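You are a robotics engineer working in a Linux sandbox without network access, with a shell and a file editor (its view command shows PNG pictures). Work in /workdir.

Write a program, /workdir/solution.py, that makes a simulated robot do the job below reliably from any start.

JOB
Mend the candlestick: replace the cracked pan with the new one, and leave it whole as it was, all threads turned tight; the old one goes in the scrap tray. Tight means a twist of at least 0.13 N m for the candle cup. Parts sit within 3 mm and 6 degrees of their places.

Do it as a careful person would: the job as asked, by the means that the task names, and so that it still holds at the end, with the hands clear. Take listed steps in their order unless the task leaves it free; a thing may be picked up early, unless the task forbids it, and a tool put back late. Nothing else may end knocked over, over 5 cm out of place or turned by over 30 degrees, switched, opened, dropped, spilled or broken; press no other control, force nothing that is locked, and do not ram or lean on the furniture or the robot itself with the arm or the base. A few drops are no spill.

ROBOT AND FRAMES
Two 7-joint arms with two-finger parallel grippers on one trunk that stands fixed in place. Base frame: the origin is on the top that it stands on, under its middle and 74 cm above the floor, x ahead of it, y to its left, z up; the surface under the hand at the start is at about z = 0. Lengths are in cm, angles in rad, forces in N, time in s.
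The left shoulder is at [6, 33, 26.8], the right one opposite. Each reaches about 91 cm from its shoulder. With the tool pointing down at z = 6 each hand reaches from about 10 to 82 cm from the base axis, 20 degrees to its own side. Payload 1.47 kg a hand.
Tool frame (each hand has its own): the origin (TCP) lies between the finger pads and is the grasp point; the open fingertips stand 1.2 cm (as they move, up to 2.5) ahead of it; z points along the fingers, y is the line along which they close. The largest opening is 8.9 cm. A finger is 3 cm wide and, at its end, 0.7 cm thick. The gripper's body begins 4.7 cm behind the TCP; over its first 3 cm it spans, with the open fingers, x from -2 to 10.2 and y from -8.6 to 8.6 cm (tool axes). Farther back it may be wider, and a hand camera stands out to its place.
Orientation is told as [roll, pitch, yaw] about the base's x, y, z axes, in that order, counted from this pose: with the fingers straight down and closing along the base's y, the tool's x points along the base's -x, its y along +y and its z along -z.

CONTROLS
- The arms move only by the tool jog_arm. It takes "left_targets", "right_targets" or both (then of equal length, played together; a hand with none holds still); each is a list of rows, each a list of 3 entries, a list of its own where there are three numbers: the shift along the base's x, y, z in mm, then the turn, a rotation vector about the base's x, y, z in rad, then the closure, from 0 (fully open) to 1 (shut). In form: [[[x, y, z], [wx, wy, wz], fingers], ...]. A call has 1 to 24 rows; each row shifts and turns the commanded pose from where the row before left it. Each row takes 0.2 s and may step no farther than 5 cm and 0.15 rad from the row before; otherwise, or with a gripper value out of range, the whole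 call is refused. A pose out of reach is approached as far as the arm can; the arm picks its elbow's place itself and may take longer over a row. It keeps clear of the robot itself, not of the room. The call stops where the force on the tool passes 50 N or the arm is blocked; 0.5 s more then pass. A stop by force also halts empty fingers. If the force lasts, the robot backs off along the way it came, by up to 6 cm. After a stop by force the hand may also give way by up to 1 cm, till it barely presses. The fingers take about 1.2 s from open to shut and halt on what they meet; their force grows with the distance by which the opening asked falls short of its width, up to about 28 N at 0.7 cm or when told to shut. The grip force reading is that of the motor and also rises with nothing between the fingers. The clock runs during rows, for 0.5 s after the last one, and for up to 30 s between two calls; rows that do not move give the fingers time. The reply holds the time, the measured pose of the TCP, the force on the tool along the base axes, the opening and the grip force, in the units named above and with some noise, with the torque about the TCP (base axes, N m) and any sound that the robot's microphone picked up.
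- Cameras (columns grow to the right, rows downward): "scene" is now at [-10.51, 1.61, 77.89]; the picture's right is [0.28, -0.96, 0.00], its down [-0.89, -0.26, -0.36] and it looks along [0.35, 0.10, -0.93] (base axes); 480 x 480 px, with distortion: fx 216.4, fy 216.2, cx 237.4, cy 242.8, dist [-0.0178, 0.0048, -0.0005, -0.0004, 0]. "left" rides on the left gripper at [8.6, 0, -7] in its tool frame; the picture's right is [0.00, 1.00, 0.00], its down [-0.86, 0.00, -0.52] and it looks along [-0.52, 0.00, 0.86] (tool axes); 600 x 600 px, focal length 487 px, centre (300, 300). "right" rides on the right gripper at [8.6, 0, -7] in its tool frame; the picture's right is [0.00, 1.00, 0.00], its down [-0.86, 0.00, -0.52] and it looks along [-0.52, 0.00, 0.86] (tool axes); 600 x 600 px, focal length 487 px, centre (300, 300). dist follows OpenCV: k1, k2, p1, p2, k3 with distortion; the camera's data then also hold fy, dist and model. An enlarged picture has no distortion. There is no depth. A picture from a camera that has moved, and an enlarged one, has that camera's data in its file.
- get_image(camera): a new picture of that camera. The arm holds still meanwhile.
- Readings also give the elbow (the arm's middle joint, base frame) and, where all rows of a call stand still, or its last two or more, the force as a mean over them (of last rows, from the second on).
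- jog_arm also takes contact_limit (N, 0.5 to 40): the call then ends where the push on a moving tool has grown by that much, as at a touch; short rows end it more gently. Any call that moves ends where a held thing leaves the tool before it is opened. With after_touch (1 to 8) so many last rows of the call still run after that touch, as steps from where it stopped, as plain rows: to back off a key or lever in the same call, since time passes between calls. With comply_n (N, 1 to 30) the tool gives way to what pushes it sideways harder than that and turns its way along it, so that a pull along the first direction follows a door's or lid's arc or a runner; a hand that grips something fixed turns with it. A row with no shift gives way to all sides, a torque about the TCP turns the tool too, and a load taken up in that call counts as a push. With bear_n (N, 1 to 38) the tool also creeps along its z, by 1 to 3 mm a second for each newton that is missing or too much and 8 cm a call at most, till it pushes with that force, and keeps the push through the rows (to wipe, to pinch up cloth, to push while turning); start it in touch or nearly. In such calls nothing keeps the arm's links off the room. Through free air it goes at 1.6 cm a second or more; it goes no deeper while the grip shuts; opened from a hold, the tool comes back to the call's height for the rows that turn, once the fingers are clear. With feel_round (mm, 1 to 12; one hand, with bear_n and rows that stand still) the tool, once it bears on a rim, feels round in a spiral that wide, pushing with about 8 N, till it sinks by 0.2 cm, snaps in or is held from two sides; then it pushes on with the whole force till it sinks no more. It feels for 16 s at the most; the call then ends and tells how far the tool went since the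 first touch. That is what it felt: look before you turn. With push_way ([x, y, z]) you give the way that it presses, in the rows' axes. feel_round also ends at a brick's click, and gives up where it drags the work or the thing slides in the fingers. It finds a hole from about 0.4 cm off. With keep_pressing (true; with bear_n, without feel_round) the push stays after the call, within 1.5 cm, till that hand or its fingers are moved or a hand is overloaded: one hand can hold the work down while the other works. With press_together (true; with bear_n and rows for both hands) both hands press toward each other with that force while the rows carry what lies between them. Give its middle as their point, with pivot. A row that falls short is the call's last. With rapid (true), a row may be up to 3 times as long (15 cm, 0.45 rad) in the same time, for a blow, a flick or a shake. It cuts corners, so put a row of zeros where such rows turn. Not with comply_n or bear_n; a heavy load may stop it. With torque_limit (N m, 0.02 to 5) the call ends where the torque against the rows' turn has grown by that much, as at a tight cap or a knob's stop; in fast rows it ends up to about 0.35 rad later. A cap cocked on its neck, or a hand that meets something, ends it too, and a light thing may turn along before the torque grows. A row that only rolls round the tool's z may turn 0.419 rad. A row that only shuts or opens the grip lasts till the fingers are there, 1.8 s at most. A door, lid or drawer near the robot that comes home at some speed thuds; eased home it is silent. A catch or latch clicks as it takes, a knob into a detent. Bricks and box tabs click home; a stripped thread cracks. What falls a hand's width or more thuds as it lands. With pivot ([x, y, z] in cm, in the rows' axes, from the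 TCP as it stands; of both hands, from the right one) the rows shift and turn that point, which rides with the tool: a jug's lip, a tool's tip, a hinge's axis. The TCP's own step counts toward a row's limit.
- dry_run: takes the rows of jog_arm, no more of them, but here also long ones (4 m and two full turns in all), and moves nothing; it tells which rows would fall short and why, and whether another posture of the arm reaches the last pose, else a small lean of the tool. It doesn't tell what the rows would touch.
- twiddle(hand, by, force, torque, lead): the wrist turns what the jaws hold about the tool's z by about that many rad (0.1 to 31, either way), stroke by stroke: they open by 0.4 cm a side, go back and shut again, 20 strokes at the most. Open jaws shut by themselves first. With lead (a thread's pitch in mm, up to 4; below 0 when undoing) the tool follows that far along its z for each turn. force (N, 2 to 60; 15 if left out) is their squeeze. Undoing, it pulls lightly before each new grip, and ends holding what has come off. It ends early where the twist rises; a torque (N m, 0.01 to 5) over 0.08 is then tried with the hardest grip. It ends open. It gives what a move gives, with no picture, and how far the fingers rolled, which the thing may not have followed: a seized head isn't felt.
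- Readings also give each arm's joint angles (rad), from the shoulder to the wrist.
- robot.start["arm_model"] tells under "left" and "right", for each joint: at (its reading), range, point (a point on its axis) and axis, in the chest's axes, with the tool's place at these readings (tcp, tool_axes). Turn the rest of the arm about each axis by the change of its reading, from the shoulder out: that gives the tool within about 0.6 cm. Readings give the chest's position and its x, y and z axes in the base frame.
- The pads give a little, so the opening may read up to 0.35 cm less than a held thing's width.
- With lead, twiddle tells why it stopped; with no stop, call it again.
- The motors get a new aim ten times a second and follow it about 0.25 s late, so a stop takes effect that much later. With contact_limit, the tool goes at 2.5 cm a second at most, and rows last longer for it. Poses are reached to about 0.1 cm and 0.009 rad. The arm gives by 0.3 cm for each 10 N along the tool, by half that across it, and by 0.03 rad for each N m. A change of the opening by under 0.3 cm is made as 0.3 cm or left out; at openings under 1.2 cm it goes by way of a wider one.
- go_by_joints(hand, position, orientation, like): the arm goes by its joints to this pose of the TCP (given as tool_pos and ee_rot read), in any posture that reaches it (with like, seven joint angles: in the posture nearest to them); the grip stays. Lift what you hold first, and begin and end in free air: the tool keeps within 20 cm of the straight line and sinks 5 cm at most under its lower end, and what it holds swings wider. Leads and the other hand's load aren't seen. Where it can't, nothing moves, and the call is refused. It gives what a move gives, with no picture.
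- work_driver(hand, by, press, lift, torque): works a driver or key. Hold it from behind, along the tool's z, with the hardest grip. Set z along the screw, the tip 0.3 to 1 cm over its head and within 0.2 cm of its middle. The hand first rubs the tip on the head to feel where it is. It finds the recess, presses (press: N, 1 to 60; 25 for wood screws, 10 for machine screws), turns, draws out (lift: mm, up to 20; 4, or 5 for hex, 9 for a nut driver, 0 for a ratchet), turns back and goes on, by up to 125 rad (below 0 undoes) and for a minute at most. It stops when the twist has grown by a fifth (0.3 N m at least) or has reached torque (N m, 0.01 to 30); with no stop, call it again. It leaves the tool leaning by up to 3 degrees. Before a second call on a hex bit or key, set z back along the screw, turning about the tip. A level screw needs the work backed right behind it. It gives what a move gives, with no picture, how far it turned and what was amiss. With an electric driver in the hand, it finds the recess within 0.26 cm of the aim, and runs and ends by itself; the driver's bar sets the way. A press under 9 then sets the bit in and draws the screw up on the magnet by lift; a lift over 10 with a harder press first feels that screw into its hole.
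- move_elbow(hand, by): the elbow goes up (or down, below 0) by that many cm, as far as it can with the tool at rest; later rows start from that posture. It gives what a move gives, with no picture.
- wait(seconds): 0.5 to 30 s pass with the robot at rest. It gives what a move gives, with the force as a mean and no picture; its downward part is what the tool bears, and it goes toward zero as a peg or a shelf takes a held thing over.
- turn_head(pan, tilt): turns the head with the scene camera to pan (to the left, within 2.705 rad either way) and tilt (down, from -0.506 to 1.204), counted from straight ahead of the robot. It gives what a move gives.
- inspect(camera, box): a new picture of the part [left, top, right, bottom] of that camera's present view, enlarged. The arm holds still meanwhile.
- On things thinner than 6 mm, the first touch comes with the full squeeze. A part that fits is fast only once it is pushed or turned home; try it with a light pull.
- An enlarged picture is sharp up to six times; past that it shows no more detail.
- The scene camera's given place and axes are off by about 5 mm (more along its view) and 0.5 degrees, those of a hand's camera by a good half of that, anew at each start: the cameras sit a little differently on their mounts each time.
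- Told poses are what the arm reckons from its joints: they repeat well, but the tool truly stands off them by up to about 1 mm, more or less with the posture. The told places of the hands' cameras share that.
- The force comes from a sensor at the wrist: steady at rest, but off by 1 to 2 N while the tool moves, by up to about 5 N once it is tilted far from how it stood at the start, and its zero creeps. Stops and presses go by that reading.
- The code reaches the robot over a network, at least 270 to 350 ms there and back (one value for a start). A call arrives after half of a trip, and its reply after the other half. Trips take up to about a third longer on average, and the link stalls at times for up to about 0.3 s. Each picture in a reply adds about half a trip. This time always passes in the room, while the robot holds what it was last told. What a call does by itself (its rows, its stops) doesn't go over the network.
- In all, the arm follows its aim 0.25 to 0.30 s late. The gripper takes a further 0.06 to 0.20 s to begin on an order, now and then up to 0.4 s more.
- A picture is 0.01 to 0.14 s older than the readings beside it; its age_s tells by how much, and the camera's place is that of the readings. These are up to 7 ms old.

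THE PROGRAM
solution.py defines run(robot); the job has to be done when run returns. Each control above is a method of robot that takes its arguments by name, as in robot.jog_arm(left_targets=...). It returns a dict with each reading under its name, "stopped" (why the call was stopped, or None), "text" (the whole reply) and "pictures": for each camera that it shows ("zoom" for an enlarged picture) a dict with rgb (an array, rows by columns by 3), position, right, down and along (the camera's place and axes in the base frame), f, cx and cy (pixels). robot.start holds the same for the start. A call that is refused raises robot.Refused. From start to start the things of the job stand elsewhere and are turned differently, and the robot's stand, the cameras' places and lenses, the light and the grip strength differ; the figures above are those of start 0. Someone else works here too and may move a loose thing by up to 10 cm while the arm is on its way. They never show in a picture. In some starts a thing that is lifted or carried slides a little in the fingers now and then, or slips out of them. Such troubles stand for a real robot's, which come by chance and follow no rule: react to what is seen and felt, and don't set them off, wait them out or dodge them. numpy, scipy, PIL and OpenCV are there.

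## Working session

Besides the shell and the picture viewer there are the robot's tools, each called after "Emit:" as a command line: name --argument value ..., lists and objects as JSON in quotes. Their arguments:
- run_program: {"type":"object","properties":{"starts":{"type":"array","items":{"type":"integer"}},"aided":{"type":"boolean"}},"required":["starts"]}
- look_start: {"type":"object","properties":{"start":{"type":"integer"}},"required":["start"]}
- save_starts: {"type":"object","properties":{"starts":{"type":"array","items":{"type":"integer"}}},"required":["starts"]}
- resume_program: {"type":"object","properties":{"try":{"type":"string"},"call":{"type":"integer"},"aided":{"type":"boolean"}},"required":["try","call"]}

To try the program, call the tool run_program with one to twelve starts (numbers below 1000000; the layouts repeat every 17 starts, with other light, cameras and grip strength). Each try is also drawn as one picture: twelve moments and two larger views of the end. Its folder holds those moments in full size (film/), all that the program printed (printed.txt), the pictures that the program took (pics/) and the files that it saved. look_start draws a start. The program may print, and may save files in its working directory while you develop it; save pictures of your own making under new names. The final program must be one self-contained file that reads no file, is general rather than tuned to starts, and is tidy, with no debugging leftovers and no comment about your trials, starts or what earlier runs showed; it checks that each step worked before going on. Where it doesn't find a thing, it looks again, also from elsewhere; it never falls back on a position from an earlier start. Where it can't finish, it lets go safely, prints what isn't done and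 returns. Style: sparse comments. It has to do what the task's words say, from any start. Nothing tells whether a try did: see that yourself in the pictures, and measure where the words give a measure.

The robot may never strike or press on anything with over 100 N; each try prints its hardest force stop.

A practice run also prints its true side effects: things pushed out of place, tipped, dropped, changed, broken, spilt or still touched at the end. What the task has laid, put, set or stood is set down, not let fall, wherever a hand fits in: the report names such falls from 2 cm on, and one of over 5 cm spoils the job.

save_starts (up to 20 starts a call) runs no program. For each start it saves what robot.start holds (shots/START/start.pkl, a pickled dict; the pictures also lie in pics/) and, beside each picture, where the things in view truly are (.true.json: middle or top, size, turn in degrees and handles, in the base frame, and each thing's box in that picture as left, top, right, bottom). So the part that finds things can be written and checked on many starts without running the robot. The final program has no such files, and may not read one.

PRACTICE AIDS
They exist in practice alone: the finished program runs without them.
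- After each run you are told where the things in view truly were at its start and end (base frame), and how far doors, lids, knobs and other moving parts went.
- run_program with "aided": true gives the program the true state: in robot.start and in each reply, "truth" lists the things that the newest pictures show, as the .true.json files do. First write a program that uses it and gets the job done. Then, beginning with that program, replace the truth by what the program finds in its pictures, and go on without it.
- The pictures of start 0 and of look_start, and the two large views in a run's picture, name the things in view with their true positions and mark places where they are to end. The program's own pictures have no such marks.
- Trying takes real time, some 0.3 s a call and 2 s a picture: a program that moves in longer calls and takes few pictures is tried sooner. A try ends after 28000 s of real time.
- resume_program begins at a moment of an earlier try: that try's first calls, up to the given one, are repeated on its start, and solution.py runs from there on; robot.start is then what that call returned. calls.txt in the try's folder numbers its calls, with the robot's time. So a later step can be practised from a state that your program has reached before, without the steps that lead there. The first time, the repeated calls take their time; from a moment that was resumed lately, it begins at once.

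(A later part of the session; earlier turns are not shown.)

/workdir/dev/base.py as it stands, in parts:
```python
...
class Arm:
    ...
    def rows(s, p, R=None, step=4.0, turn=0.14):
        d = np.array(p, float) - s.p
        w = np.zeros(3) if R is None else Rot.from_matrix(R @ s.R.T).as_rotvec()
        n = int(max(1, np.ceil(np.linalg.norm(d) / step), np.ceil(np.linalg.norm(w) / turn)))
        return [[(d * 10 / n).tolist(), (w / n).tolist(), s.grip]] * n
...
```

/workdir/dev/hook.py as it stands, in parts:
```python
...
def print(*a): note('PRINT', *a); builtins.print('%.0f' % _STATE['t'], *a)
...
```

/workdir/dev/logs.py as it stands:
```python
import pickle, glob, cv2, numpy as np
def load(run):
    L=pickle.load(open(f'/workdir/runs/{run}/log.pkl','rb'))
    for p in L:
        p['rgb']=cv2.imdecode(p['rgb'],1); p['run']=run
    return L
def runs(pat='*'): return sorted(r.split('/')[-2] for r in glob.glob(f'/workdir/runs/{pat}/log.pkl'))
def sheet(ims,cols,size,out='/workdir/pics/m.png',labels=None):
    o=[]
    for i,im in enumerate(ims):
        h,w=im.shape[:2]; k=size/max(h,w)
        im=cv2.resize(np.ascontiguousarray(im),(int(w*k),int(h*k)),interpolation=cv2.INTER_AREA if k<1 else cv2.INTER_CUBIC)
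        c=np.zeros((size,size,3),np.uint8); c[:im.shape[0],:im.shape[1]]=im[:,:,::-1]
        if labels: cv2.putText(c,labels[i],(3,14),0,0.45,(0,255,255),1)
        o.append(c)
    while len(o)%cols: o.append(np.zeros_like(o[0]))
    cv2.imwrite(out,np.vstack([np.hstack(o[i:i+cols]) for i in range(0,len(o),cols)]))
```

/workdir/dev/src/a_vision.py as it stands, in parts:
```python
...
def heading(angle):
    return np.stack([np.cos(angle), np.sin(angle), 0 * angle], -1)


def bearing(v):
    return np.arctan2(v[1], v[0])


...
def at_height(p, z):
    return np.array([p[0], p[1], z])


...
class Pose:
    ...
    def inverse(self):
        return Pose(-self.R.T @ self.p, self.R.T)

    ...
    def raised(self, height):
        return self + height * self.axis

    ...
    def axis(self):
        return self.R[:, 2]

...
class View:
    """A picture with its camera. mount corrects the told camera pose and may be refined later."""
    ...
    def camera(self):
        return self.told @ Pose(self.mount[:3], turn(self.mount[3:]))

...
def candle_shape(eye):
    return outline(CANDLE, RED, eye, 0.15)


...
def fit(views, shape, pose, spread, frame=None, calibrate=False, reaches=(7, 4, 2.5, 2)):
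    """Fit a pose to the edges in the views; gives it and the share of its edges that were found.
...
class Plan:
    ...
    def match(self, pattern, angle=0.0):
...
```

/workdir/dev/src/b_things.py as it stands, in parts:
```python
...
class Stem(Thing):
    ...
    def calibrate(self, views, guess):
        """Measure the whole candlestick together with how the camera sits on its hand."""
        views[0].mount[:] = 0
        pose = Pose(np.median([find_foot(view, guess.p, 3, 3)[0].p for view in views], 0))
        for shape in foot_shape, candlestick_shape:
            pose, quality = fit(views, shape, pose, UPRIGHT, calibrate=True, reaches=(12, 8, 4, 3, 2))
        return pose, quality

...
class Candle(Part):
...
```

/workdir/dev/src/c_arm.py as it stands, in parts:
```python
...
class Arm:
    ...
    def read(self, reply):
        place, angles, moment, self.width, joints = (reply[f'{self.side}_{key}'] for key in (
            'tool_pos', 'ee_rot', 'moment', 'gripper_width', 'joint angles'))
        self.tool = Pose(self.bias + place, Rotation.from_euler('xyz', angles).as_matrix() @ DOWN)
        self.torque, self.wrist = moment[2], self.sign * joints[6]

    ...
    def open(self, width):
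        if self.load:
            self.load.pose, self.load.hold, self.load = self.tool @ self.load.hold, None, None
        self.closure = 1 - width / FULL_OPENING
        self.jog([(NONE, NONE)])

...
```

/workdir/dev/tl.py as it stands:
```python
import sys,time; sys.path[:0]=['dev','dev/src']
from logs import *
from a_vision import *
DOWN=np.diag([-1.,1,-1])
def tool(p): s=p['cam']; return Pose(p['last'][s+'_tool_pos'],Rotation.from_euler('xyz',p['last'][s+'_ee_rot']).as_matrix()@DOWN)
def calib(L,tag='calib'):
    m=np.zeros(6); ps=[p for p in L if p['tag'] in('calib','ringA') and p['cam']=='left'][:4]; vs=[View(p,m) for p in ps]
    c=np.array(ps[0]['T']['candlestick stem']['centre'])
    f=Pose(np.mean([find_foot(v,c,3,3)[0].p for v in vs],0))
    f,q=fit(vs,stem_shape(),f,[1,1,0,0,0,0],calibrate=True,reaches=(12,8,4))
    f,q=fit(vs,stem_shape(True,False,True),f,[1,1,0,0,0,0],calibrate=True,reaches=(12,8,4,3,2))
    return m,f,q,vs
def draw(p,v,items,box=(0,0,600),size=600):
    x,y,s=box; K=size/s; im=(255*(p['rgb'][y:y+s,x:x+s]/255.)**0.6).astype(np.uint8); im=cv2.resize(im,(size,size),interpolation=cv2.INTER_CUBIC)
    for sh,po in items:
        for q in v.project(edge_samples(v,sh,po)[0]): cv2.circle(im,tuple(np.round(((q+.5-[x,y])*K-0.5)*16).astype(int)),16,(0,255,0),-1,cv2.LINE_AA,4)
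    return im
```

```bash
cd /workdir; for r in 104 107; do echo == $r; grep -n -A14 "STEP screw_cup_on" runs/017_start$r/log.txt | cut -c1-220; done; echo; grep -B3 -A1 '!' runs/017_start104/log.txt | cut -c1-260 | head -24; echo == 111; grep -A12 "STEP fit_new" runs/017_start111/log.txt | cut -c1-260; echo == 106; grep -B6 -A5 "has moved" runs/017_start106/log.txt | cut -c1-200; echo == 110;  grep -A24 "STEP put_candle" runs/017_start110/log.txt | cut -c1-200; grep "lowered candle T" runs/017_start110/log.txt
```

```text
== 104
69: 377.8 c226 p83 STEP screw_cup_on
70- 385.1 c232 p86 examine candle cup [ 38.88 -11.31   0.93] 0.283 0.617 [-0.   -0.02  0.05]
71- 385.1 c232 p86 holds candle cup [ 15.07  -8.64 -12.67] 0.283
72- 385.1 c232 p86 room 2.673 -1.600
73- 398.1 c236 p87 reach candle cup [-0.35 -0.1  -0.08] 0.012 [ 0.04 -0.01 -0.08]
74- 398.1 c236 p87 PRINT the candle cup has moved; trying again
75- 406.1 c243 p90 examine candle cup [ 38.54 -10.81   0.93] 0.283 0.000 [-0.33  0.5   0.  ]
76- 443.3 c269 p103 PRINT the candle cup is not to be seen; trying again
77- 450.2 c275 p106 examine candle cup [40.35 -9.67  0.87] 0.314 0.003 [ 1.47  1.64 -0.06]
78- 488.8 c301 p119 PRINT the candle cup is not to be seen; trying again
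79- 495.6 c307 p122 examine candle cup [40.09 -9.34  0.93] 0.264 0.002 [1.22 1.97 0.  ]
80- 508.4 c314 p125   ! (the left forearm leant on something, up to 54 N hardest press of base, trunk or arm so far: 50 N stops so far: 1)
81- 508.4 c314 p125   ! stop stopped in row 18 (left hand): the arm was blocked (forearm on something outside); the commanded pose is now the measured one
82- 508.4 c314 p125 PRINT the hand met something on its way; trying again
83- 513.0 c315 p125   ! (hardest press of base, trunk or arm so far: 50 N stops so far: 1)
== 107
70: 400.8 c234 p85 STEP screw_cup_on
71- 409.0 c240 p88 examine candle cup [ 42.54 -14.54   0.82] 0.540 0.555 [-0.01  0.02  0.02]
72- 409.0 c240 p88 holds candle cup [  7.28 -23.49 -12.78] 0.540
73- 409.0 c240 p88 room 2.680 -1.600
74- 422.1 c244 p89 reach candle cup [0.19 0.03 0.03] 0.008 [ 0.08  0.01 -0.03]
75- 422.1 c244 p89 PRINT the candle cup has moved; trying again
76- 430.9 c251 p92 examine candle cup [ 44.33 -15.79   0.76] 0.576 0.034 [ 1.79 -1.25 -0.07]
77- 469.9 c277 p105 PRINT the candle cup is not to be seen; trying again
78- 477.4 c283 p108 examine candle cup [ 44.48 -15.4    1.73] 0.699 0.041 [ 1.94 -0.86  0.91]
79- 517.5 c309 p121 PRINT the candle cup is not to be seen; trying again
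80- 526.4 c315 p124 examine candle cup [ 44.26 -16.45   0.84] 0.400 0.040 [ 1.72 -1.9   0.02]
81- 566.9 c341 p137 PRINT the candle cup is not to be seen; trying again
82- 574.2 c347 p140 examine candle cup [ 44.34 -15.56   0.75] 0.793 0.037 [ 1.8  -1.01 -0.07]
83- 613.1 c373 p153 PRINT the candle cup is not to be seen; trying again
84- 620.4 c379 p156 examine candle cup [ 44.36 -15.92   0.74] 0.694 0.028 [ 1.82 -1.38 -0.09]

 450.2 c275 p106 examine candle cup [40.35 -9.67  0.87] 0.314 0.003 [ 1.47  1.64 -0.06]
 488.8 c301 p119 PRINT the candle cup is not to be seen; trying again
 495.6 c307 p122 examine candle cup [40.09 -9.34  0.93] 0.264 0.002 [1.22 1.97 0.  ]
 508.4 c314 p125   ! (the left forearm leant on something, up to 54 N hardest press of base, trunk or arm so far: 50 N stops so far: 1)
 508.4 c314 p125   ! stop stopped in row 18 (left hand): the arm was blocked (forearm on something outside); the commanded pose is now the measured one
 508.4 c314 p125 PRINT the hand met something on its way; trying again
 513.0 c315 p125   ! (hardest press of base, trunk or arm so far: 50 N stops so far: 1)
 515.4 c317 p126   ! (hardest press of base, trunk or arm so far: 50 N stops so far: 1)
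 517.8 c319 p127   ! (hardest press of base, trunk or arm so far: 50 N stops so far: 1)
 517.8 c320 p128 examine candle cup [40.13 -9.77  0.9 ] 0.292 0.004 [ 1.25  1.54 -0.03]
 519.7 c321 p128   ! (hardest press of base, trunk or arm so far: 50 N stops so far: 1)
 522.1 c323 p129   ! (hardest press of base, trunk or arm so far: 50 N stops so far: 1)
 524.5 c325 p130   ! (hardest press of base, trunk or arm so far: 50 N stops so far: 1)
 530.4 c327 p131   ! (the left forearm leant on something, up to 54 N hardest press of base, trunk or arm so far: 54 N stops so far: 2)
 530.4 c327 p131   ! stop stopped in row 18 (left hand): the arm was blocked (forearm on something outside); the commanded pose is now the measured one
 530.4 c327 p131 PRINT the hand met something on its way; trying again
 535.7 c328 p131   ! (hardest press of base, trunk or arm so far: 54 N stops so far: 2)
 538.9 c330 p132   ! (hardest press of base, trunk or arm so far: 54 N stops so far: 2)
 541.4 c332 p133   ! (hardest press of base, trunk or arm so far: 54 N stops so far: 2)
 541.4 c333 p134 examine candle cup [ 40.18 -10.79   0.92] 0.297 0.002 [ 1.3   0.52 -0.01]
 543.1 c334 p134   ! (hardest press of base, trunk or arm so far: 54 N stops so far: 2)
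 545.5 c336 p135   ! (hardest press of base, trunk or arm so far: 54 N stops so far: 2)
 548.0 c338 p136   ! (hardest press of base, trunk or arm so far: 54 N stops so far: 2)
 554.2 c340 p137   ! (the left forearm leant on something, up to 146 N hardest press of base, trunk or arm so far: 138 N stops so far: 3)
== 111
 331.9 c192 p69 STEP fit_new_pan
 343.5 c194 p69   ! (right hand out of reach, approached as far as the arm can: row 20 (row 20: the arm would meet the other arm; short by 1.3 cm and 0.052 rad))
 344.6 c195 p69   ! (right hand out of reach, approached as far as the arm can: row 1 (row 1: the arm would meet the other arm; short by 2.4 cm and 0.087 rad))
 345.8 c196 p69   ! (right hand out of reach, approached as far as the arm can: row 1 (row 1: the arm would meet the other arm; short by 2.4 cm and 0.087 rad))
 345.8 c196 p69 PRINT the right hand fell short of its aim; trying again
 346.9 c197 p69   ! (right hand out of reach, approached as far as the arm can: row 1 (row 1: the arm would meet the other arm; short by 2.4 cm and 0.087 rad))
 348.0 c198 p69   ! (right hand out of reach, approached as far as the arm can: row 1 (row 1: the arm would meet the other arm; short by 2.4 cm and 0.087 rad))
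 349.2 c199 p69   ! (right hand out of reach, approached as far as the arm can: row 1 (row 1: the arm would meet the other arm; short by 2.4 cm and 0.087 rad))
 349.2 c199 p69 PRINT the right hand fell short of its aim; trying again
 350.3 c200 p69   ! (right hand out of reach, approached as far as the arm can: row 1 (row 1: the arm would meet the other arm; short by 2.4 cm and 0.087 rad))
 351.4 c201 p69   ! (right hand out of reach, approached as far as the arm can: row 1 (row 1: the arm would meet the other arm; short by 2.4 cm and 0.087 rad))
 352.6 c202 p69   ! (right hand out of reach, approached as far as the arm can: row 1 (row 1: the arm would meet the other arm; short by 2.4 cm and 0.087 rad))
 352.6 c202 p69 PRINT the right hand fell short of its aim; trying again
== 106
 178.2 c108 p40 cup [ 0.   -0.03 12.47] 0.367 0.721 0.000
 189.1 c115 p42 cup [-0.03 -0.04 12.53] 0.377 0.722 0.000
 199.4 c122 p44 cup [-0.02 -0.02 12.59] 0.360 0.714 0.000
 209.8 c129 p46 cup [ 0.    0.   12.65] 0.256 0.710 0.000
 220.3 c136 p48 cup [ 0.01 -0.04 12.64] 0.327 0.741 -0.010
 238.9 c146 p50 cup [ 0.07 -0.01 13.45] 0.114 0.094 0.000
 238.9 c146 p50 PRINT the candle cup has moved; trying again
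 246.4 c153 p53 examine candle cup [37.61  1.25 13.72] 0.684 0.334 [-0.1  -0.01 -0.78]
 252.5 c157 p54 reach candle cup [ 0.05  0.08 -0.15] 0.790 [-0.03 -0.05  0.09]
 257.2 c161 p56 cup [ 0.02 -0.04 12.63] 0.283 0.733 0.000
 267.6 c168 p58 cup [ 0.01 -0.05 12.66] 0.325 0.674 0.000
 277.9 c175 p60 cup [ 0.02 -0.01 12.63] 0.249 0.728 0.010
== 110
 591.2 c364 p125 STEP put_candle_in
 602.0 c371 p128 examine candle [33.74 15.23  0.92] 0.428 0.624 [ 0.02 -0.05  0.03]
 602.0 c371 p128 holds candle [  8.66  23.96 -14.27] 0.428
 602.0 c371 p128 room 3.000 0.000
 611.0 c375 p129 reach candle [-0.11  0.13 -0.02] 0.747 [-0.03 -0.02  0.01]
 614.9 c377 p130 reach candle [-0.05  0.07  0.11] 0.633 [-0.04 -0.01 -0.01]
 625.3 c383 p131 held candle [ 0.    0.11 10.7 ] 0.266 0.242 1.890
 635.5 c390 p134 examine candle cup [25.18 -8.77 13.07] 0.149 0.453 [ 0.11 -0.03 -0.12]
 635.5 c391 p135 held candle [ 0.01  0.01 10.96] 0.377 0.606 1.890
 635.5 c391 p135 room 3.000 0.000
 641.2 c394 p136 held candle [ 0.02  0.01 11.02] 0.324 0.515 1.890
 641.2 c394 p136 aim candle cup [ 0.07 -0.07  0.25] 0.397
 648.3 c399 p138 lowered candle True 1.157 [-0.06  0.04  1.16]
 650.8 c402 p139 held candle [ 0.03  0.02 10.99] 0.296 0.591 1.890
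 650.8 c402 p139 aim candle cup [-0.11  0.17 -0.31] 0.433
 658.1 c407 p141 lowered candle True 1.165 [-0.06 -0.02  1.17]
 660.5 c410 p142 held candle [ 0.04  0.02 10.95] 0.047 0.561 1.890
 660.5 c410 p142 aim candle cup [ 0.04 -0.03 -0.22] 0.463
 668.0 c415 p144 lowered candle True 1.237 [ 0.12 -0.01  1.24]
 670.6 c418 p145 held candle [ 0.05  0.02 10.95] 0.067 0.667 1.890
 670.6 c418 p145 aim candle cup [-0.    0.03 -0.33] 0.442
 677.6 c423 p147 lowered candle True 1.309 [0.02 0.12 1.31]
 680.0 c426 p148 held candle [ 0.06  0.03 10.92] 0.314 0.561 1.890
 680.0 c426 p148 aim candle cup [ 0.03 -0.04 -0.19] 0.466
 687.2 c431 p150 lowered candle True 1.393 [-0.11 -0.04  1.39]
  92.2 c49 p20 lowered candle True 0.056 [0.02 0.02 0.06]
 648.3 c399 p138 lowered candle True 1.157 [-0.06  0.04  1.16]
 658.1 c407 p141 lowered candle True 1.165 [-0.06 -0.02  1.17]
 668.0 c415 p144 lowered candle True 1.237 [ 0.12 -0.01  1.24]
 677.6 c423 p147 lowered candle True 1.309 [0.02 0.12 1.31]
 687.2 c431 p150 lowered candle True 1.393 [-0.11 -0.04  1.39]
 696.5 c439 p153 lowered candle True 1.465 [ 0.1  -0.15  1.47]
 705.7 c447 p156 lowered candle True 1.498 [ 0.21 -0.04  1.5 ]
 715.2 c455 p159 lowered candle True 1.468 [0.2  0.17 1.47]
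 724.7 c463 p162 lowered candle True 1.340 [-0.09  0.2   1.34]
 734.3 c471 p165 lowered candle True 1.518 [-0.26 -0.03  1.52]
 743.7 c479 p168 lowered candle True 1.446 [-0.01 -0.1   1.45]
 752.9 c487 p171 lowered candle True 1.552 [ 0.07 -0.09  1.55]
 775.6 c504 p178 lowered candle True 1.430 [-0.    0.04  1.43]
 784.9 c512 p181 lowered candle True 1.534 [0.1  0.08 1.53]
 794.2 c520 p184 lowered candle True 1.479 [ 0.13 -0.03  1.48]
 803.5 c528 p187 lowered candle True 1.469 [-0.03  0.12  1.47]
 812.8 c536 p190 lowered candle True 1.544 [-0.1  -0.02  1.54]
 822.0 c544 p193 lowered candle True 1.599 [-0.05 -0.02  1.6 ]
 831.3 c552 p196 lowered candle True 1.682 [ 0.17 -0.09  1.68]
 840.4 c560 p199 lowered candle True 1.604 [0.11 0.14 1.6 ]
 850.0 c568 p202 lowered candle True 1.192 [-0.13  0.22  1.19]
 859.1 c576 p205 lowered candle True 1.704 [-0.17  0.01  1.7 ]
 868.2 c584 p208 lowered candle True 1.746 [-0.03 -0.21  1.75]
 877.5 c592 p211 lowered candle True 1.710 [ 0.14 -0.13  1.71]
 900.0 c609 p218 lowered candle True 1.658 [-0.06  0.03  1.66]
 909.0 c617 p221 lowered candle True 1.796 [-0.01 -0.01  1.8 ]
 918.1 c625 p224 lowered candle True 1.857 [ 0.11 -0.11  1.86]
 929.1 c633 p227 lowered candle True 0.063 [-0.08  0.11  0.06]
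```

View /workdir/runs/017_start104/film.png

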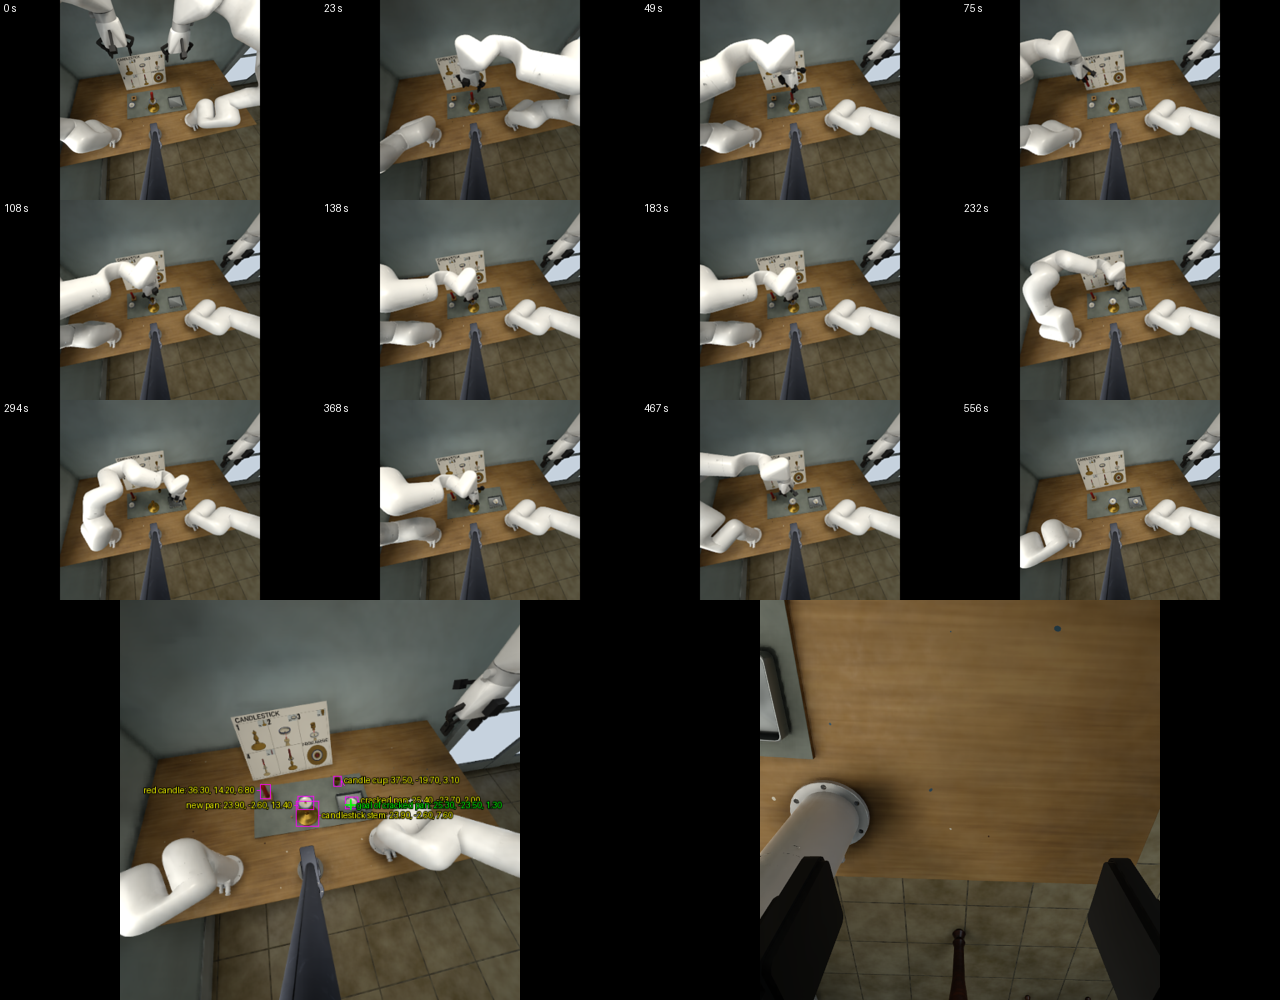

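```bash
cd /workdir; cat >> dev/logs.py <<'EOF'
def load2(run):
    import os
    L=pickle.load(open(f'/workdir/runs/{run}/pics.pkl','rb'))
    fs=[f for f in sorted(glob.glob(f'/workdir/runs/{run}/pics/*.png'),key=lambda f:int(os.path.basename(f).split('_')[0])) if not os.path.basename(f).startswith('000')]
    assert len(fs)==len(L),(len(fs),len(L))
    for p,f in zip(L,fs): p['file']=f; p['run']=run
    return L
def rgb(p):
    if p['rgb'] is None: p['rgb']=np.ascontiguousarray(cv2.imread(p['file'])[:,:,::-1])
    return p
EOF
python - <<'EOF'
import sys; sys.path[:0]=['dev']
from logs import *
np.set_printoptions(suppress=True,precision=1,linewidth=200)
for r in ('017_start104','017_start111'):
    L=load2(r); print(r)
    for i in list(range(0,len(L),9))+[len(L)-1]:
        l=L[i]['last']; print(i,np.array(l['left_tool_pos']),np.array(l['left_elbow']),np.array(l['left_joint angles']),'|',np.array(l['right_tool_pos']),np.array(l['right_elbow']),np.array(l['right_joint angles']))
L=load2('017_start110')
ii=[129,130,134,135,138,223]
sheet([rgb(L[i])['rgb'] for i in ii],3,500,labels=list(map(str,ii)))
EOF
```

```text
017_start104
0 [28. 54. 38.] [-7.3 32.2 53.4] [-0.2 -0.6 -0.4  2.1 -0.2  1.6 -0.6] | [ 28.  -54.1  37.9] [ -9.1 -36.4  52.2] [ 0.1 -0.7 -0.5  2.1 -0.3  1.7 -0.4]
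9 [23.9 -2.6 32.4] [ 2.7 34.5 56.3] [ 0.8 -0.3  0.3  2.   0.1  1.4 -1.7] | [ 28.  -53.9  38. ] [-10.6 -46.2  47.7] [ 0.5 -0.9 -0.7  2.1 -0.5  1.8 -0.1]
18 [36.2 14.3 11.9] [ 4.5 32.3 56.5] [ 0.3 -0.2  0.2  2.6  0.1  0.7 -0.2] | [ 28.  -53.9  38. ] [-10.6 -46.2  47.7] [ 0.5 -0.9 -0.7  2.1 -0.5  1.8 -0.1]
27 [23.8 -2.5 17.2] [ 1.9 30.4 56.2] [ 0.3 -0.2  0.8  2.4  0.2  0.9  1.4] | [ 28.  -53.9  38. ] [-10.6 -46.1  47.7] [ 0.5 -0.9 -0.7  2.1 -0.5  1.8 -0.1]
36 [23.8 -2.5 17.6] [ 1.7 30.7 56.2] [ 0.3 -0.2  0.8  2.4  0.2  0.9  1.4] | [ 28.  -53.9  38. ] [-10.6 -46.1  47.7] [ 0.5 -0.9 -0.7  2.1 -0.5  1.8 -0.1]
45 [23.8 -2.6 21.5] [ 0.5 31.5 56. ] [ 0.4 -0.3  0.7  2.3  0.2  1.1  1.4] | [ 28.  -53.9  38. ] [-10.6 -46.1  47.7] [ 0.5 -0.9 -0.7  2.1 -0.5  1.8 -0.1]
54 [23.8 -2.6 19.7] [ 5.2 33.5 56.6] [ 1.  -0.2  0.1  2.4  0.   1.  -1.6] | [ 28.  -53.9  38. ] [-10.6 -46.1  47.7] [ 0.5 -0.9 -0.7  2.1 -0.5  1.8 -0.1]
63 [ 25.4 -23.7   4.1] [17.1 13.3 46.1] [ 1.   0.7  0.3  1.6 -0.2  0.8  0.8] | [ 28.  -53.9  38. ] [-10.6 -46.1  47.8] [ 0.5 -0.9 -0.7  2.1 -0.5  1.8 -0.1]
72 [29.6 16.8 19.8] [-10.6  29.2  51.3] [-0.1 -0.7  0.6  2.7  0.4  1.2 -0.8] | [ 28.  -53.9  38. ] [-10.6 -46.1  47.8] [ 0.5 -0.9 -0.7  2.1 -0.5  1.8 -0.1]
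81 [23.9 -2.7 19.8] [-2.1 29.  55.2] [ 0.  -0.4  1.   2.3  0.4  1.1 -0.3] | [ 28.  -53.9  38. ] [-10.6 -46.1  47.8] [ 0.5 -0.9 -0.7  2.1 -0.5  1.8 -0.1]
90 [ 39.  -11.3  19.6] [15.6 23.  53.1] [ 0.7  0.3  0.2  1.7 -0.1  1.1  1.7] | [ 28.  -53.9  38. ] [-10.6 -46.1  47.8] [ 0.5 -0.9 -0.7  2.1 -0.5  1.8 -0.1]
99 [29.1 18.1 19.8] [-5.4 41.4 53. ] [ 0.6 -0.7 -0.   2.7 -0.   1.1 -1.6] | [ 28.  -53.9  38. ] [-10.6 -46.   47.8] [ 0.5 -0.9 -0.7  2.1 -0.5  1.8 -0.1]
108 [ 39.  -11.2  19.8] [12.9 21.3 53.3] [ 1.1  0.3 -0.2  1.8  0.1  1.1  1.6] | [ 28.  -53.9  38. ] [-10.6 -46.   47.8] [ 0.5 -0.9 -0.7  2.1 -0.5  1.8 -0.1]
117 [ 29.1 -17.9  19.8] [ 7.3 17.8 52.3] [ 1.7  0.4 -0.6  1.7  0.3  1.1 -0.2] | [ 28.  -53.9  38. ] [-10.6 -46.   47.8] [ 0.5 -0.9 -0.7  2.1 -0.5  1.8 -0.1]
126 [ 38.9 -11.3  19.7] [32.3 30.5 40.4] [ 3.  -1.1 -1.5  1.7 -1.1  1.6  0.6] | [ 28.  -53.9  38. ] [-10.6 -46.   47.8] [ 0.5 -0.9 -0.7  2.1 -0.5  1.8 -0.1]
135 [ 39.  -11.3  19.8] [32.2 30.7 40.7] [ 3.  -1.1 -1.5  1.7 -1.1  1.6  0.6] | [ 28.  -53.9  38. ] [-10.6 -46.   47.8] [ 0.5 -0.9 -0.7  2.1 -0.5  1.8 -0.1]
136 [ 39.  -11.3  19.8] [33.8 30.4 37.1] [ 3.  -1.2 -1.4  1.7 -1.2  1.7 -0.9] | [ 28.  -53.9  38. ] [-10.6 -46.   47.8] [ 0.5 -0.9 -0.7  2.1 -0.5  1.8 -0.1]
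017_start111
0 [28.  53.9 38. ] [-7.3 32.1 53.4] [-0.2 -0.6 -0.4  2.1 -0.2  1.6 -0.6] | [ 28.  -54.1  38. ] [ -8.4 -34.6  52.8] [-0.1 -0.7 -0.5  2.1 -0.3  1.6 -0.5]
9 [24.4  2.3 32.5] [ 0.2 37.6 55.6] [ 0.8 -0.4  0.2  2.2  0.1  1.4 -1.7] | [ 27.9 -53.9  37.9] [-10.5 -47.   47.2] [ 0.5 -0.9 -0.7  2.1 -0.6  1.8 -0.1]
18 [32.7 17.5 11.7] [ 0.4 34.6 56. ] [ 0.4 -0.4  0.1  2.8  0.1  0.8 -0.5] | [ 27.9 -53.9  37.9] [-10.5 -47.   47.3] [ 0.5 -0.9 -0.7  2.1 -0.6  1.8 -0.1]
27 [24.4  2.4 17.2] [-3.8 31.  54.9] [ 0.2 -0.4  0.8  2.5  0.4  1.   1.3] | [ 27.9 -53.9  37.9] [-10.5 -47.   47.3] [ 0.5 -0.9 -0.7  2.1 -0.6  1.8 -0.1]
36 [24.3  2.3 17.4] [-3.8 31.3 54.9] [ 0.2 -0.4  0.8  2.5  0.4  1.   1.3] | [ 27.9 -53.9  37.9] [-10.5 -46.9  47.3] [ 0.5 -0.9 -0.7  2.1 -0.6  1.8 -0.1]
45 [24.4  2.3 17.8] [ 1.8 35.2 56.2] [ 0.8 -0.3  0.3  2.5  0.1  0.9 -1.7] | [ 27.9 -53.9  37.9] [-10.5 -46.9  47.3] [ 0.5 -0.9 -0.7  2.1 -0.6  1.8 -0.1]
54 [24.4  2.3 19.7] [ 0.3 35.1 55.9] [ 0.7 -0.4  0.4  2.5  0.1  1.   1.5] | [ 27.9 -53.9  37.9] [-10.5 -46.9  47.3] [ 0.5 -0.9 -0.7  2.1 -0.6  1.8 -0.1]
63 [ 21.4 -20.1   6.1] [15.3 16.6 49.8] [ 1.   0.5  0.4  1.9 -0.3  0.8  0.9] | [ 27.9 -53.9  37.9] [-10.5 -46.9  47.3] [ 0.5 -0.9 -0.7  2.1 -0.6  1.8 -0.1]
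68 [ 21.3 -20.4  19.7] [15.9 21.2 52.3] [ 0.6  0.4  0.8  1.7 -0.3  1.1 -1.4] | [ 27.9 -53.9  37.9] [-10.5 -46.9  47.3] [ 0.5 -0.9 -0.7  2.1 -0.6  1.8 -0.1]
```

View /workdir/pics/m.png

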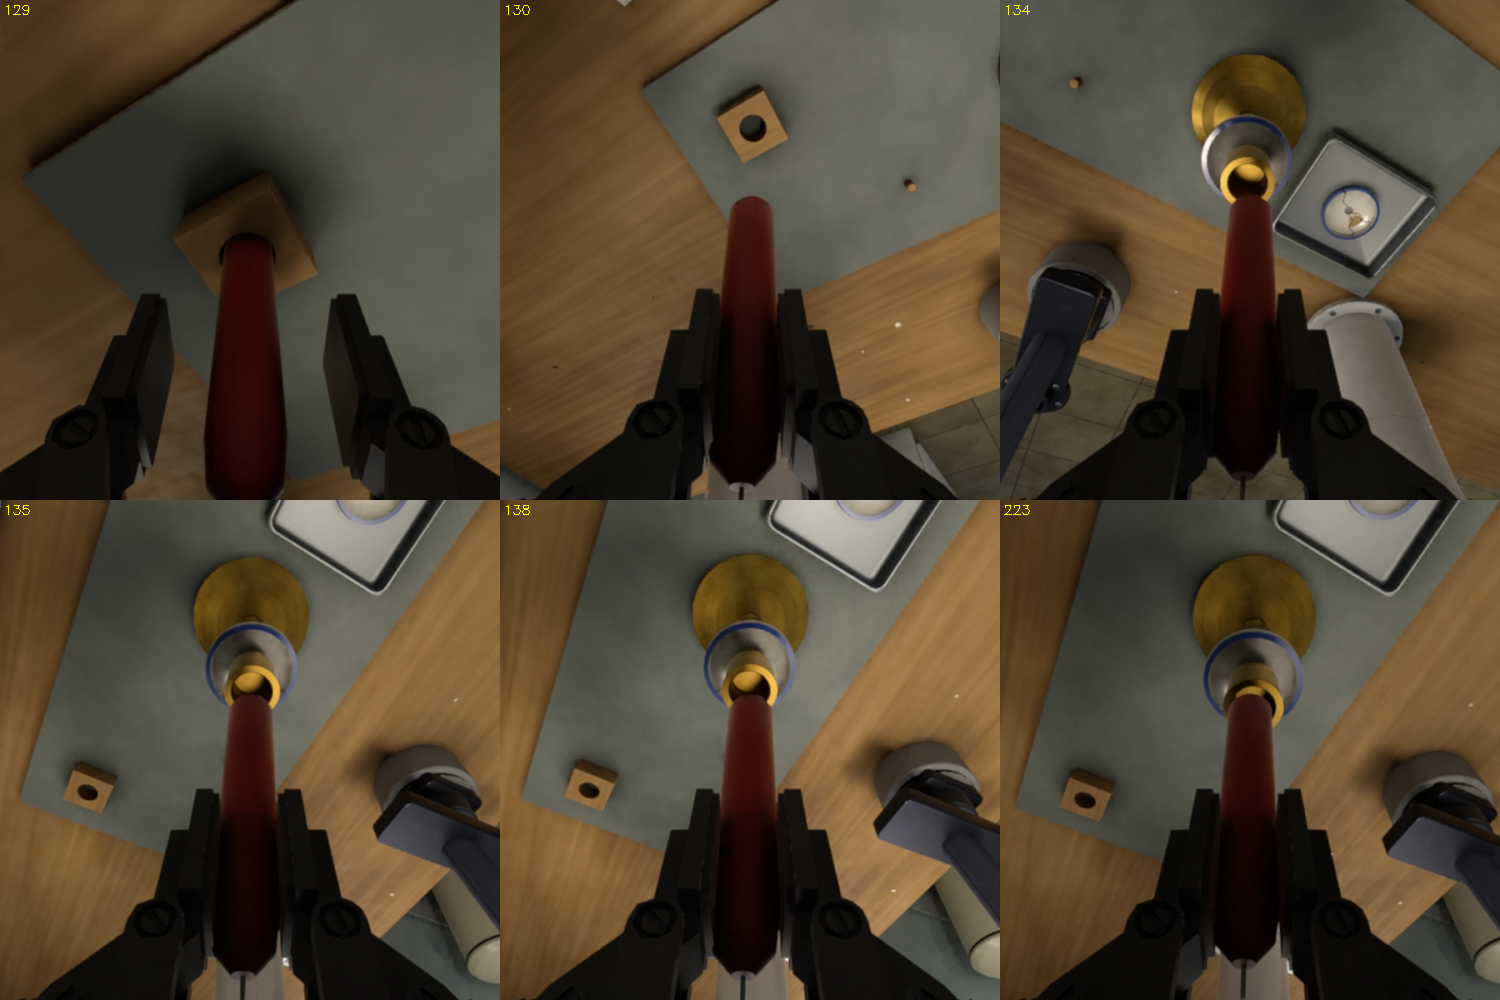

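```bash
cd /workdir; cat >> dev/tl.py <<'EOF'
import types
def module():
    m=types.ModuleType('sol'); m.note=lambda *a:None
    exec(compile(''.join(open(f).read() for f in sorted(glob.glob('/workdir/dev/src/*.py'))),'sol','exec'),m.__dict__); return m
S=module()
def mounts(L):
    out={}
    for side in('right','left'):
        ps=[p for p in L if p['cam']==side][:3]; m=np.zeros(6); vs=[S.View(rgb(p),m) for p in ps]
        S.Stem([]).calibrate(vs,S.Pose(at_height(vs[1].tool.p,.9))); out[side]=m
    return out
EOF
cat > dev/t_held.py <<'EOF'
import sys,re; sys.path[:0]=['dev']
from tl import *
np.set_printoptions(suppress=True,precision=2,linewidth=200)
def meas(v,pose):
    c=S.Candle('c'); c.held_spread=[.05,.03,1,.005,.05,0]
    heights = np.arange(3, -4, -0.05)
    face = 0.92 * heading(bearing(pose.inverse()(v.camera.p)) + np.linspace(-0.4, 0.4, 9))
    colours = np.nan_to_num(v.colours(pose(face + heights[:, None, None] * Z)).mean(1))
    change = np.linalg.norm(colours[6:] - colours[:-6], axis=1)
    first = np.argmax(change > 0.28)
    pose = pose.raised(heights[3 + first + np.argmax(change[first:first + 8])])
    sh=lambda eye:[r for r in S.candle_shape(eye) if r[0][2]<TOP]
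    return S.fit([v],sh,pose,[float(sys.argv[2]),.05,1,.01,.05,0],S.Pose(v.tool((0,0,1.2)),v.tool.R),reaches=(4,4,2.5,2))
TOP=float(sys.argv[1]); allr=[]
for r in sorted(glob.glob('runs/017*')):
    r=r.split('/')[1]; L=load2(r); M=mounts(L); rows=[]
    for line in open(f'runs/{r}/log.txt'):
        m=re.match(r'.* p(\d+) held candle \[',line)
        if not m: continue
        p=L[int(m[1])-1]; v=S.View(rgb(p),M[p['cam']]); T=v.tool
        po,q=meas(v,T@S.Pose([0,0,8.4],S.DOWN)); l=T.inverse()@po
        rows.append([*l.p,np.degrees(l.axis[0]),q])
    if '110' in r: print(r,np.array(rows)[:12])
    else: allr+=rows; print(r,np.mean(rows,0),np.std(rows,0))
print(np.mean(allr,0),np.std(allr,0))
EOF
python dev/t_held.py 6.5 0.03 & python dev/t_held.py 12 0.03 > /tmp/b; wait; cat /tmp/b | tail -19
```

```text
017_start101 [ 0.25 -0.04  8.07 -1.98  0.65] [0.06 0.02 0.07 0.49 0.05]
017_start102 [ 0.21  0.01  7.91 -1.67  0.64] [0.13 0.02 0.19 1.   0.13]
017_start103 [ 0.14 -0.01  8.2  -1.14  0.62] [0.12 0.05 0.18 0.93 0.04]
017_start104 [ 0.24 -0.06  8.07 -1.86  0.56] [0.08 0.02 0.09 0.6  0.07]
017_start105 [ 0.16 -0.07  8.06 -1.25  0.69] [0.08 0.02 0.13 0.64 0.08]
017_start106 [ 0.18  0.02  8.06 -1.41  0.64] [0.04 0.02 0.17 0.28 0.03]
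017_start107 [ 0.04 -0.05  8.26 -0.3   0.54] [0.07 0.01 0.07 0.53 0.12]
017_start108 [ 0.19 -0.02  8.03 -1.51  0.53] [0.02 0.02 0.12 0.17 0.04]
017_start109 [ 0.19  0.    7.98 -1.53  0.6 ] [0.08 0.03 0.16 0.62 0.08]
017_start110 [[ 0.08  0.03  8.25 -0.66  0.63]
 [ 0.03 -0.04  8.25 -0.26  0.55]
 [ 0.15  0.02  8.17 -1.23  0.52]
 [ 0.13  0.04 10.4  -0.78  0.55]
 [ 0.04  0.01 10.89 -0.23  0.7 ]
 [ 0.17  0.02 10.71 -1.02  0.58]
 [ 0.12  0.03 10.8  -0.72  0.53]
 [ 0.09  0.02 10.82 -0.55  0.58]
 [ 0.16  0.03 10.75 -0.93  0.57]
 [ 0.13  0.03 10.77 -0.76  0.49]
 [ 0.1   0.03 10.81 -0.6   0.57]
 [ 0.12  0.04 10.89 -0.73  0.53]]
017_start111 [ 0.18  0.01  8.07 -1.39  0.69] [0.09 0.03 0.14 0.74 0.01]
017_start112 [ 0.24  0.01  7.95 -1.89  0.64] [0.02 0.   0.06 0.18 0.1 ]
[ 0.19 -0.01  8.05 -1.49  0.62] [0.09 0.04 0.16 0.73 0.09]
017_start106 [ 0.12  0.02  8.2  -0.92  0.46] [0.03 0.02 0.24 0.28 0.03]
017_start107 [ 0.07 -0.06  8.21 -0.55  0.41] [0.03 0.01 0.01 0.26 0.05]
017_start108 [ 0.19 -0.01  8.04 -1.5   0.37] [0.02 0.02 0.14 0.21 0.04]
017_start109 [ 0.17 -0.    8.01 -1.38  0.43] [0.09 0.03 0.17 0.69 0.07]
017_start110 [[ 0.06  0.04  8.31 -0.46  0.48]
 [ 0.06 -0.05  8.16 -0.53  0.37]
 [ 0.03  0.02  8.4  -0.28  0.42]
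 [ 0.01  0.02 10.65 -0.06  0.47]
 [ 0.06  0.01 10.84 -0.37  0.47]
 [ 0.1   0.02 10.89 -0.57  0.4 ]
 [ 0.01  0.02 11.06 -0.05  0.44]
 [ 0.04  0.02 10.95 -0.25  0.36]
 [ 0.09  0.02 10.91 -0.54  0.44]
 [ 0.04  0.03 10.96 -0.24  0.43]
 [ 0.04  0.02 10.96 -0.24  0.4 ]
 [ 0.02  0.02 11.01 -0.12  0.41]]
017_start111 [ 0.19  0.01  8.03 -1.55  0.48] [0.08 0.03 0.11 0.62 0.02]
017_start112 [ 0.23  0.01  7.95 -1.87  0.45] [0.02 0.   0.05 0.15 0.06]
[ 0.17 -0.02  8.08 -1.38  0.45] [0.09 0.04 0.18 0.75 0.06]
```

View /workdir/runs/017_start111/film.png

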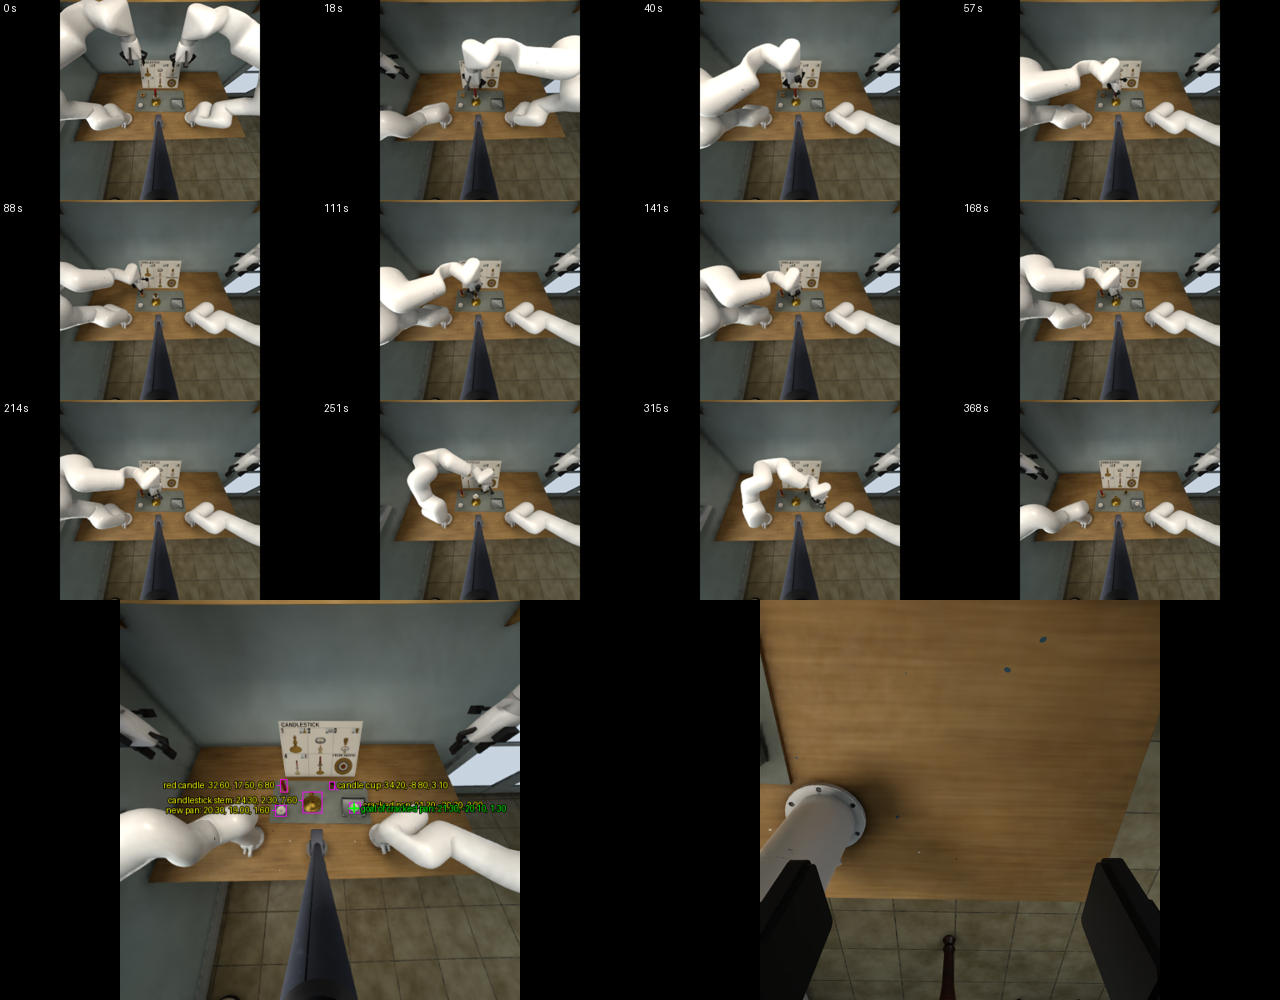

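```bash
cd /workdir; cp solution.py dev/sol_017.py; sed -n '384,388p;395,397p' runs/017_start110/calls.txt | cut -c1-150; sed -n '192,198p' runs/017_start111/calls.txt | cut -c1-200; cat > solution.py <<'EOF'
def run(robot):
    s=robot.wait(seconds=0.5)
    print({k:v for k,v in s.items() if any(w in k for w in('tool_pos','ee_rot','joint','elbow'))})
    o=robot.get_image(camera='left')
    print([t for t in o['truth'] if t['name']=='red candle'])
    o=robot.dry_run(right_targets=[[[0,50,0],[0,0,0],0]]); print(o.keys(), o['stopped'], o['text'])
    o=robot.dry_run(right_targets=[[[0,0,50],[0,0,0],0]]); print(o['text'])
EOF
```

```text
384 626.8 s jog_arm
385 630.8 s jog_arm
386 631.1 s get_image
387 633.2 s jog_arm
388 633.5 s get_image
395 643.4 s jog_arm
396 643.7 s get_image
397 644.9 s jog_arm
192 332.4 s get_image
193 338.6 s jog_arm
194 343.5 s jog_arm
195 344.6 s jog_arm
196 345.8 s jog_arm
197 346.9 s jog_arm
198 348.0 s jog_arm
```

Emit:
resume_program --try "017_start110" --call 394 --aided true

```text
start 110: the program ran to its end; ended at 644 s after 4 calls; force stops 0; side effects: cs candle is still touched; picture: runs/018_start110/film.png
truly, at the start (base frame, cm): candlestick stem middle [25.1, -8.6, 7.6], turned -94.0 degrees; new pan middle [25.9, 18.8, 1.6], turned -17.0 degrees; red candle middle [25.1, -8.6, 21.0], turned -94.0 degrees; candle cup middle [25.1, -8.6, 15.3], turned -94.0 degrees; cracked pan middle [25.1, -8.6, 13.4], turned -94.0 degrees; scrap tray top [21.7, -22.0, 1.3], turned -93.0 degrees; candlestick leaflet middle [56.7, -1.8, 13.3], turned -89.0 degrees; candlestick project board middle [26.7, -4.2, 1.5], turned -93.0 degrees; scrap tray middle [21.7, -22.0, 2.2], turned -93.0 degrees
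truly, at the end (base frame, cm): candlestick stem middle [25.3, -8.7, 7.6], turned -97.0 degrees; new pan middle [25.3, -8.6, 13.4], turned -106.0 degrees; red candle middle [25.3, -8.5, 27.0], turned -99.0 degrees; candle cup middle [25.3, -8.7, 15.3], turned 168.0 degrees; cracked pan middle [21.4, -22.0, 2.0], turned -63.0 degrees; scrap tray top [21.7, -22.0, 1.3], turned -93.0 degrees; candlestick project board middle [26.7, -4.3, 1.5], turned -93.0 degrees; scrap tray middle [21.7, -22.0, 2.2], turned -93.0 degrees; candlestick leaflet middle [56.7, -1.8, 13.3], turned -89.0 degrees
{'left_tool_pos': [25.4, -8.68, 30.9], 'left_ee_rot': [0.002, -0.001, 2.005], 'left_joint angles': [-0.464, -0.504, 1.309, 1.855, 0.49, 1.449, -0.393], 'left_elbow': [-3.29, 22.7, 53.1], 'right_tool_pos': [27.93, -53.9, 37.92], 'right_ee_rot': [0.003, -0.005, -3.11], 'right_joint angles': [0.347, -0.826, -0.637, 2.091, -0.464, 1.752, -0.237], 'right_elbow': [-10.49, -42.31, 49.8]}
[{'name': 'red candle', 'centre': [25.3, -8.5, 27.0], 'size': [2.0, 2.0, 11.8], 'yaw': -99.0, 'tilt': 8, 'foot_top_z': [20.9, 33.0]}]
dict_keys(['stopped', 'text', 'every row is in reach', 'truth', 'pictures']) None every row is in reach
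every row is in reach
```

Emit:
resume_program --try "017_start111" --call 195 --aided true

```text
start 111: the program ran to its end; ended at 348 s after 4 calls; force stops 0; side effects: none; picture: runs/019_start111/film.png
truly, at the start (base frame, cm): candlestick stem middle [24.3, 2.3, 7.6], turned -81.0 degrees; new pan middle [20.3, 19.0, 1.6], turned 36.0 degrees; red candle middle [24.3, 2.3, 21.0], turned -81.0 degrees; candle cup middle [24.3, 2.3, 15.3], turned -81.0 degrees; cracked pan middle [24.3, 2.3, 13.4], turned -81.0 degrees; scrap tray top [21.3, -20.1, 1.3], turned -92.0 degrees; candlestick leaflet middle [52.2, -2.8, 13.3], turned -91.0 degrees; scrap tray middle [21.3, -20.1, 2.2], turned -92.0 degrees; candlestick project board middle [26.0, -2.3, 1.5], turned -92.0 degrees
truly, at the end (base frame, cm): candlestick stem middle [24.3, 2.3, 7.6], turned -81.0 degrees; new pan middle [20.3, 19.0, 1.6], turned 36.0 degrees; red candle middle [32.6, 17.5, 6.8], turned -76.0 degrees; candle cup middle [34.2, -8.8, 3.1], turned -52.0 degrees; cracked pan middle [21.2, -20.3, 2.0], turned -55.0 degrees; scrap tray top [21.3, -20.1, 1.3], turned -92.0 degrees; candlestick project board middle [26.0, -2.3, 1.5], turned -92.0 degrees; candlestick leaflet middle [52.2, -2.8, 13.3], turned -91.0 degrees; scrap tray middle [21.3, -20.1, 2.2], turned -92.0 degrees
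{'left_tool_pos': [28.07, 54.14, 37.93], 'left_ee_rot': [0.005, 0.002, 3.105], 'left_joint angles': [-0.393, -0.586, -0.251, 2.115, -0.133, 1.6, -0.644], 'left_elbow': [-5.5, 29.62, 54.01], 'right_tool_pos': [20.66, 14.42, 20.79], 'right_ee_rot': [-0.005, 0.002, -0.428], 'right_joint angles': [1.569, 0.115, -0.311, 1.967, 0.042, 1.07, -1.475], 'right_elbow': [7.59, -24.7, 55.29]}
[{'name': 'red candle', 'centre': [32.6, 17.5, 6.8], 'size': [2.0, 2.0, 11.8], 'yaw': -76.0, 'tilt': 0, 'foot_top_z': [0.9, 12.7]}]
dict_keys(['stopped', 'text', 'right hand would fall short', 'truth', 'pictures']) None right hand would fall short: row 1 (row 1: the arm would meet the other arm; short by 5.0 cm and 0.0 rad; no clear posture reaches the last pose from here; it does with the tool turned by [0.105, 0.244, 0.0] rad about the base axes)
every row is in reach
```

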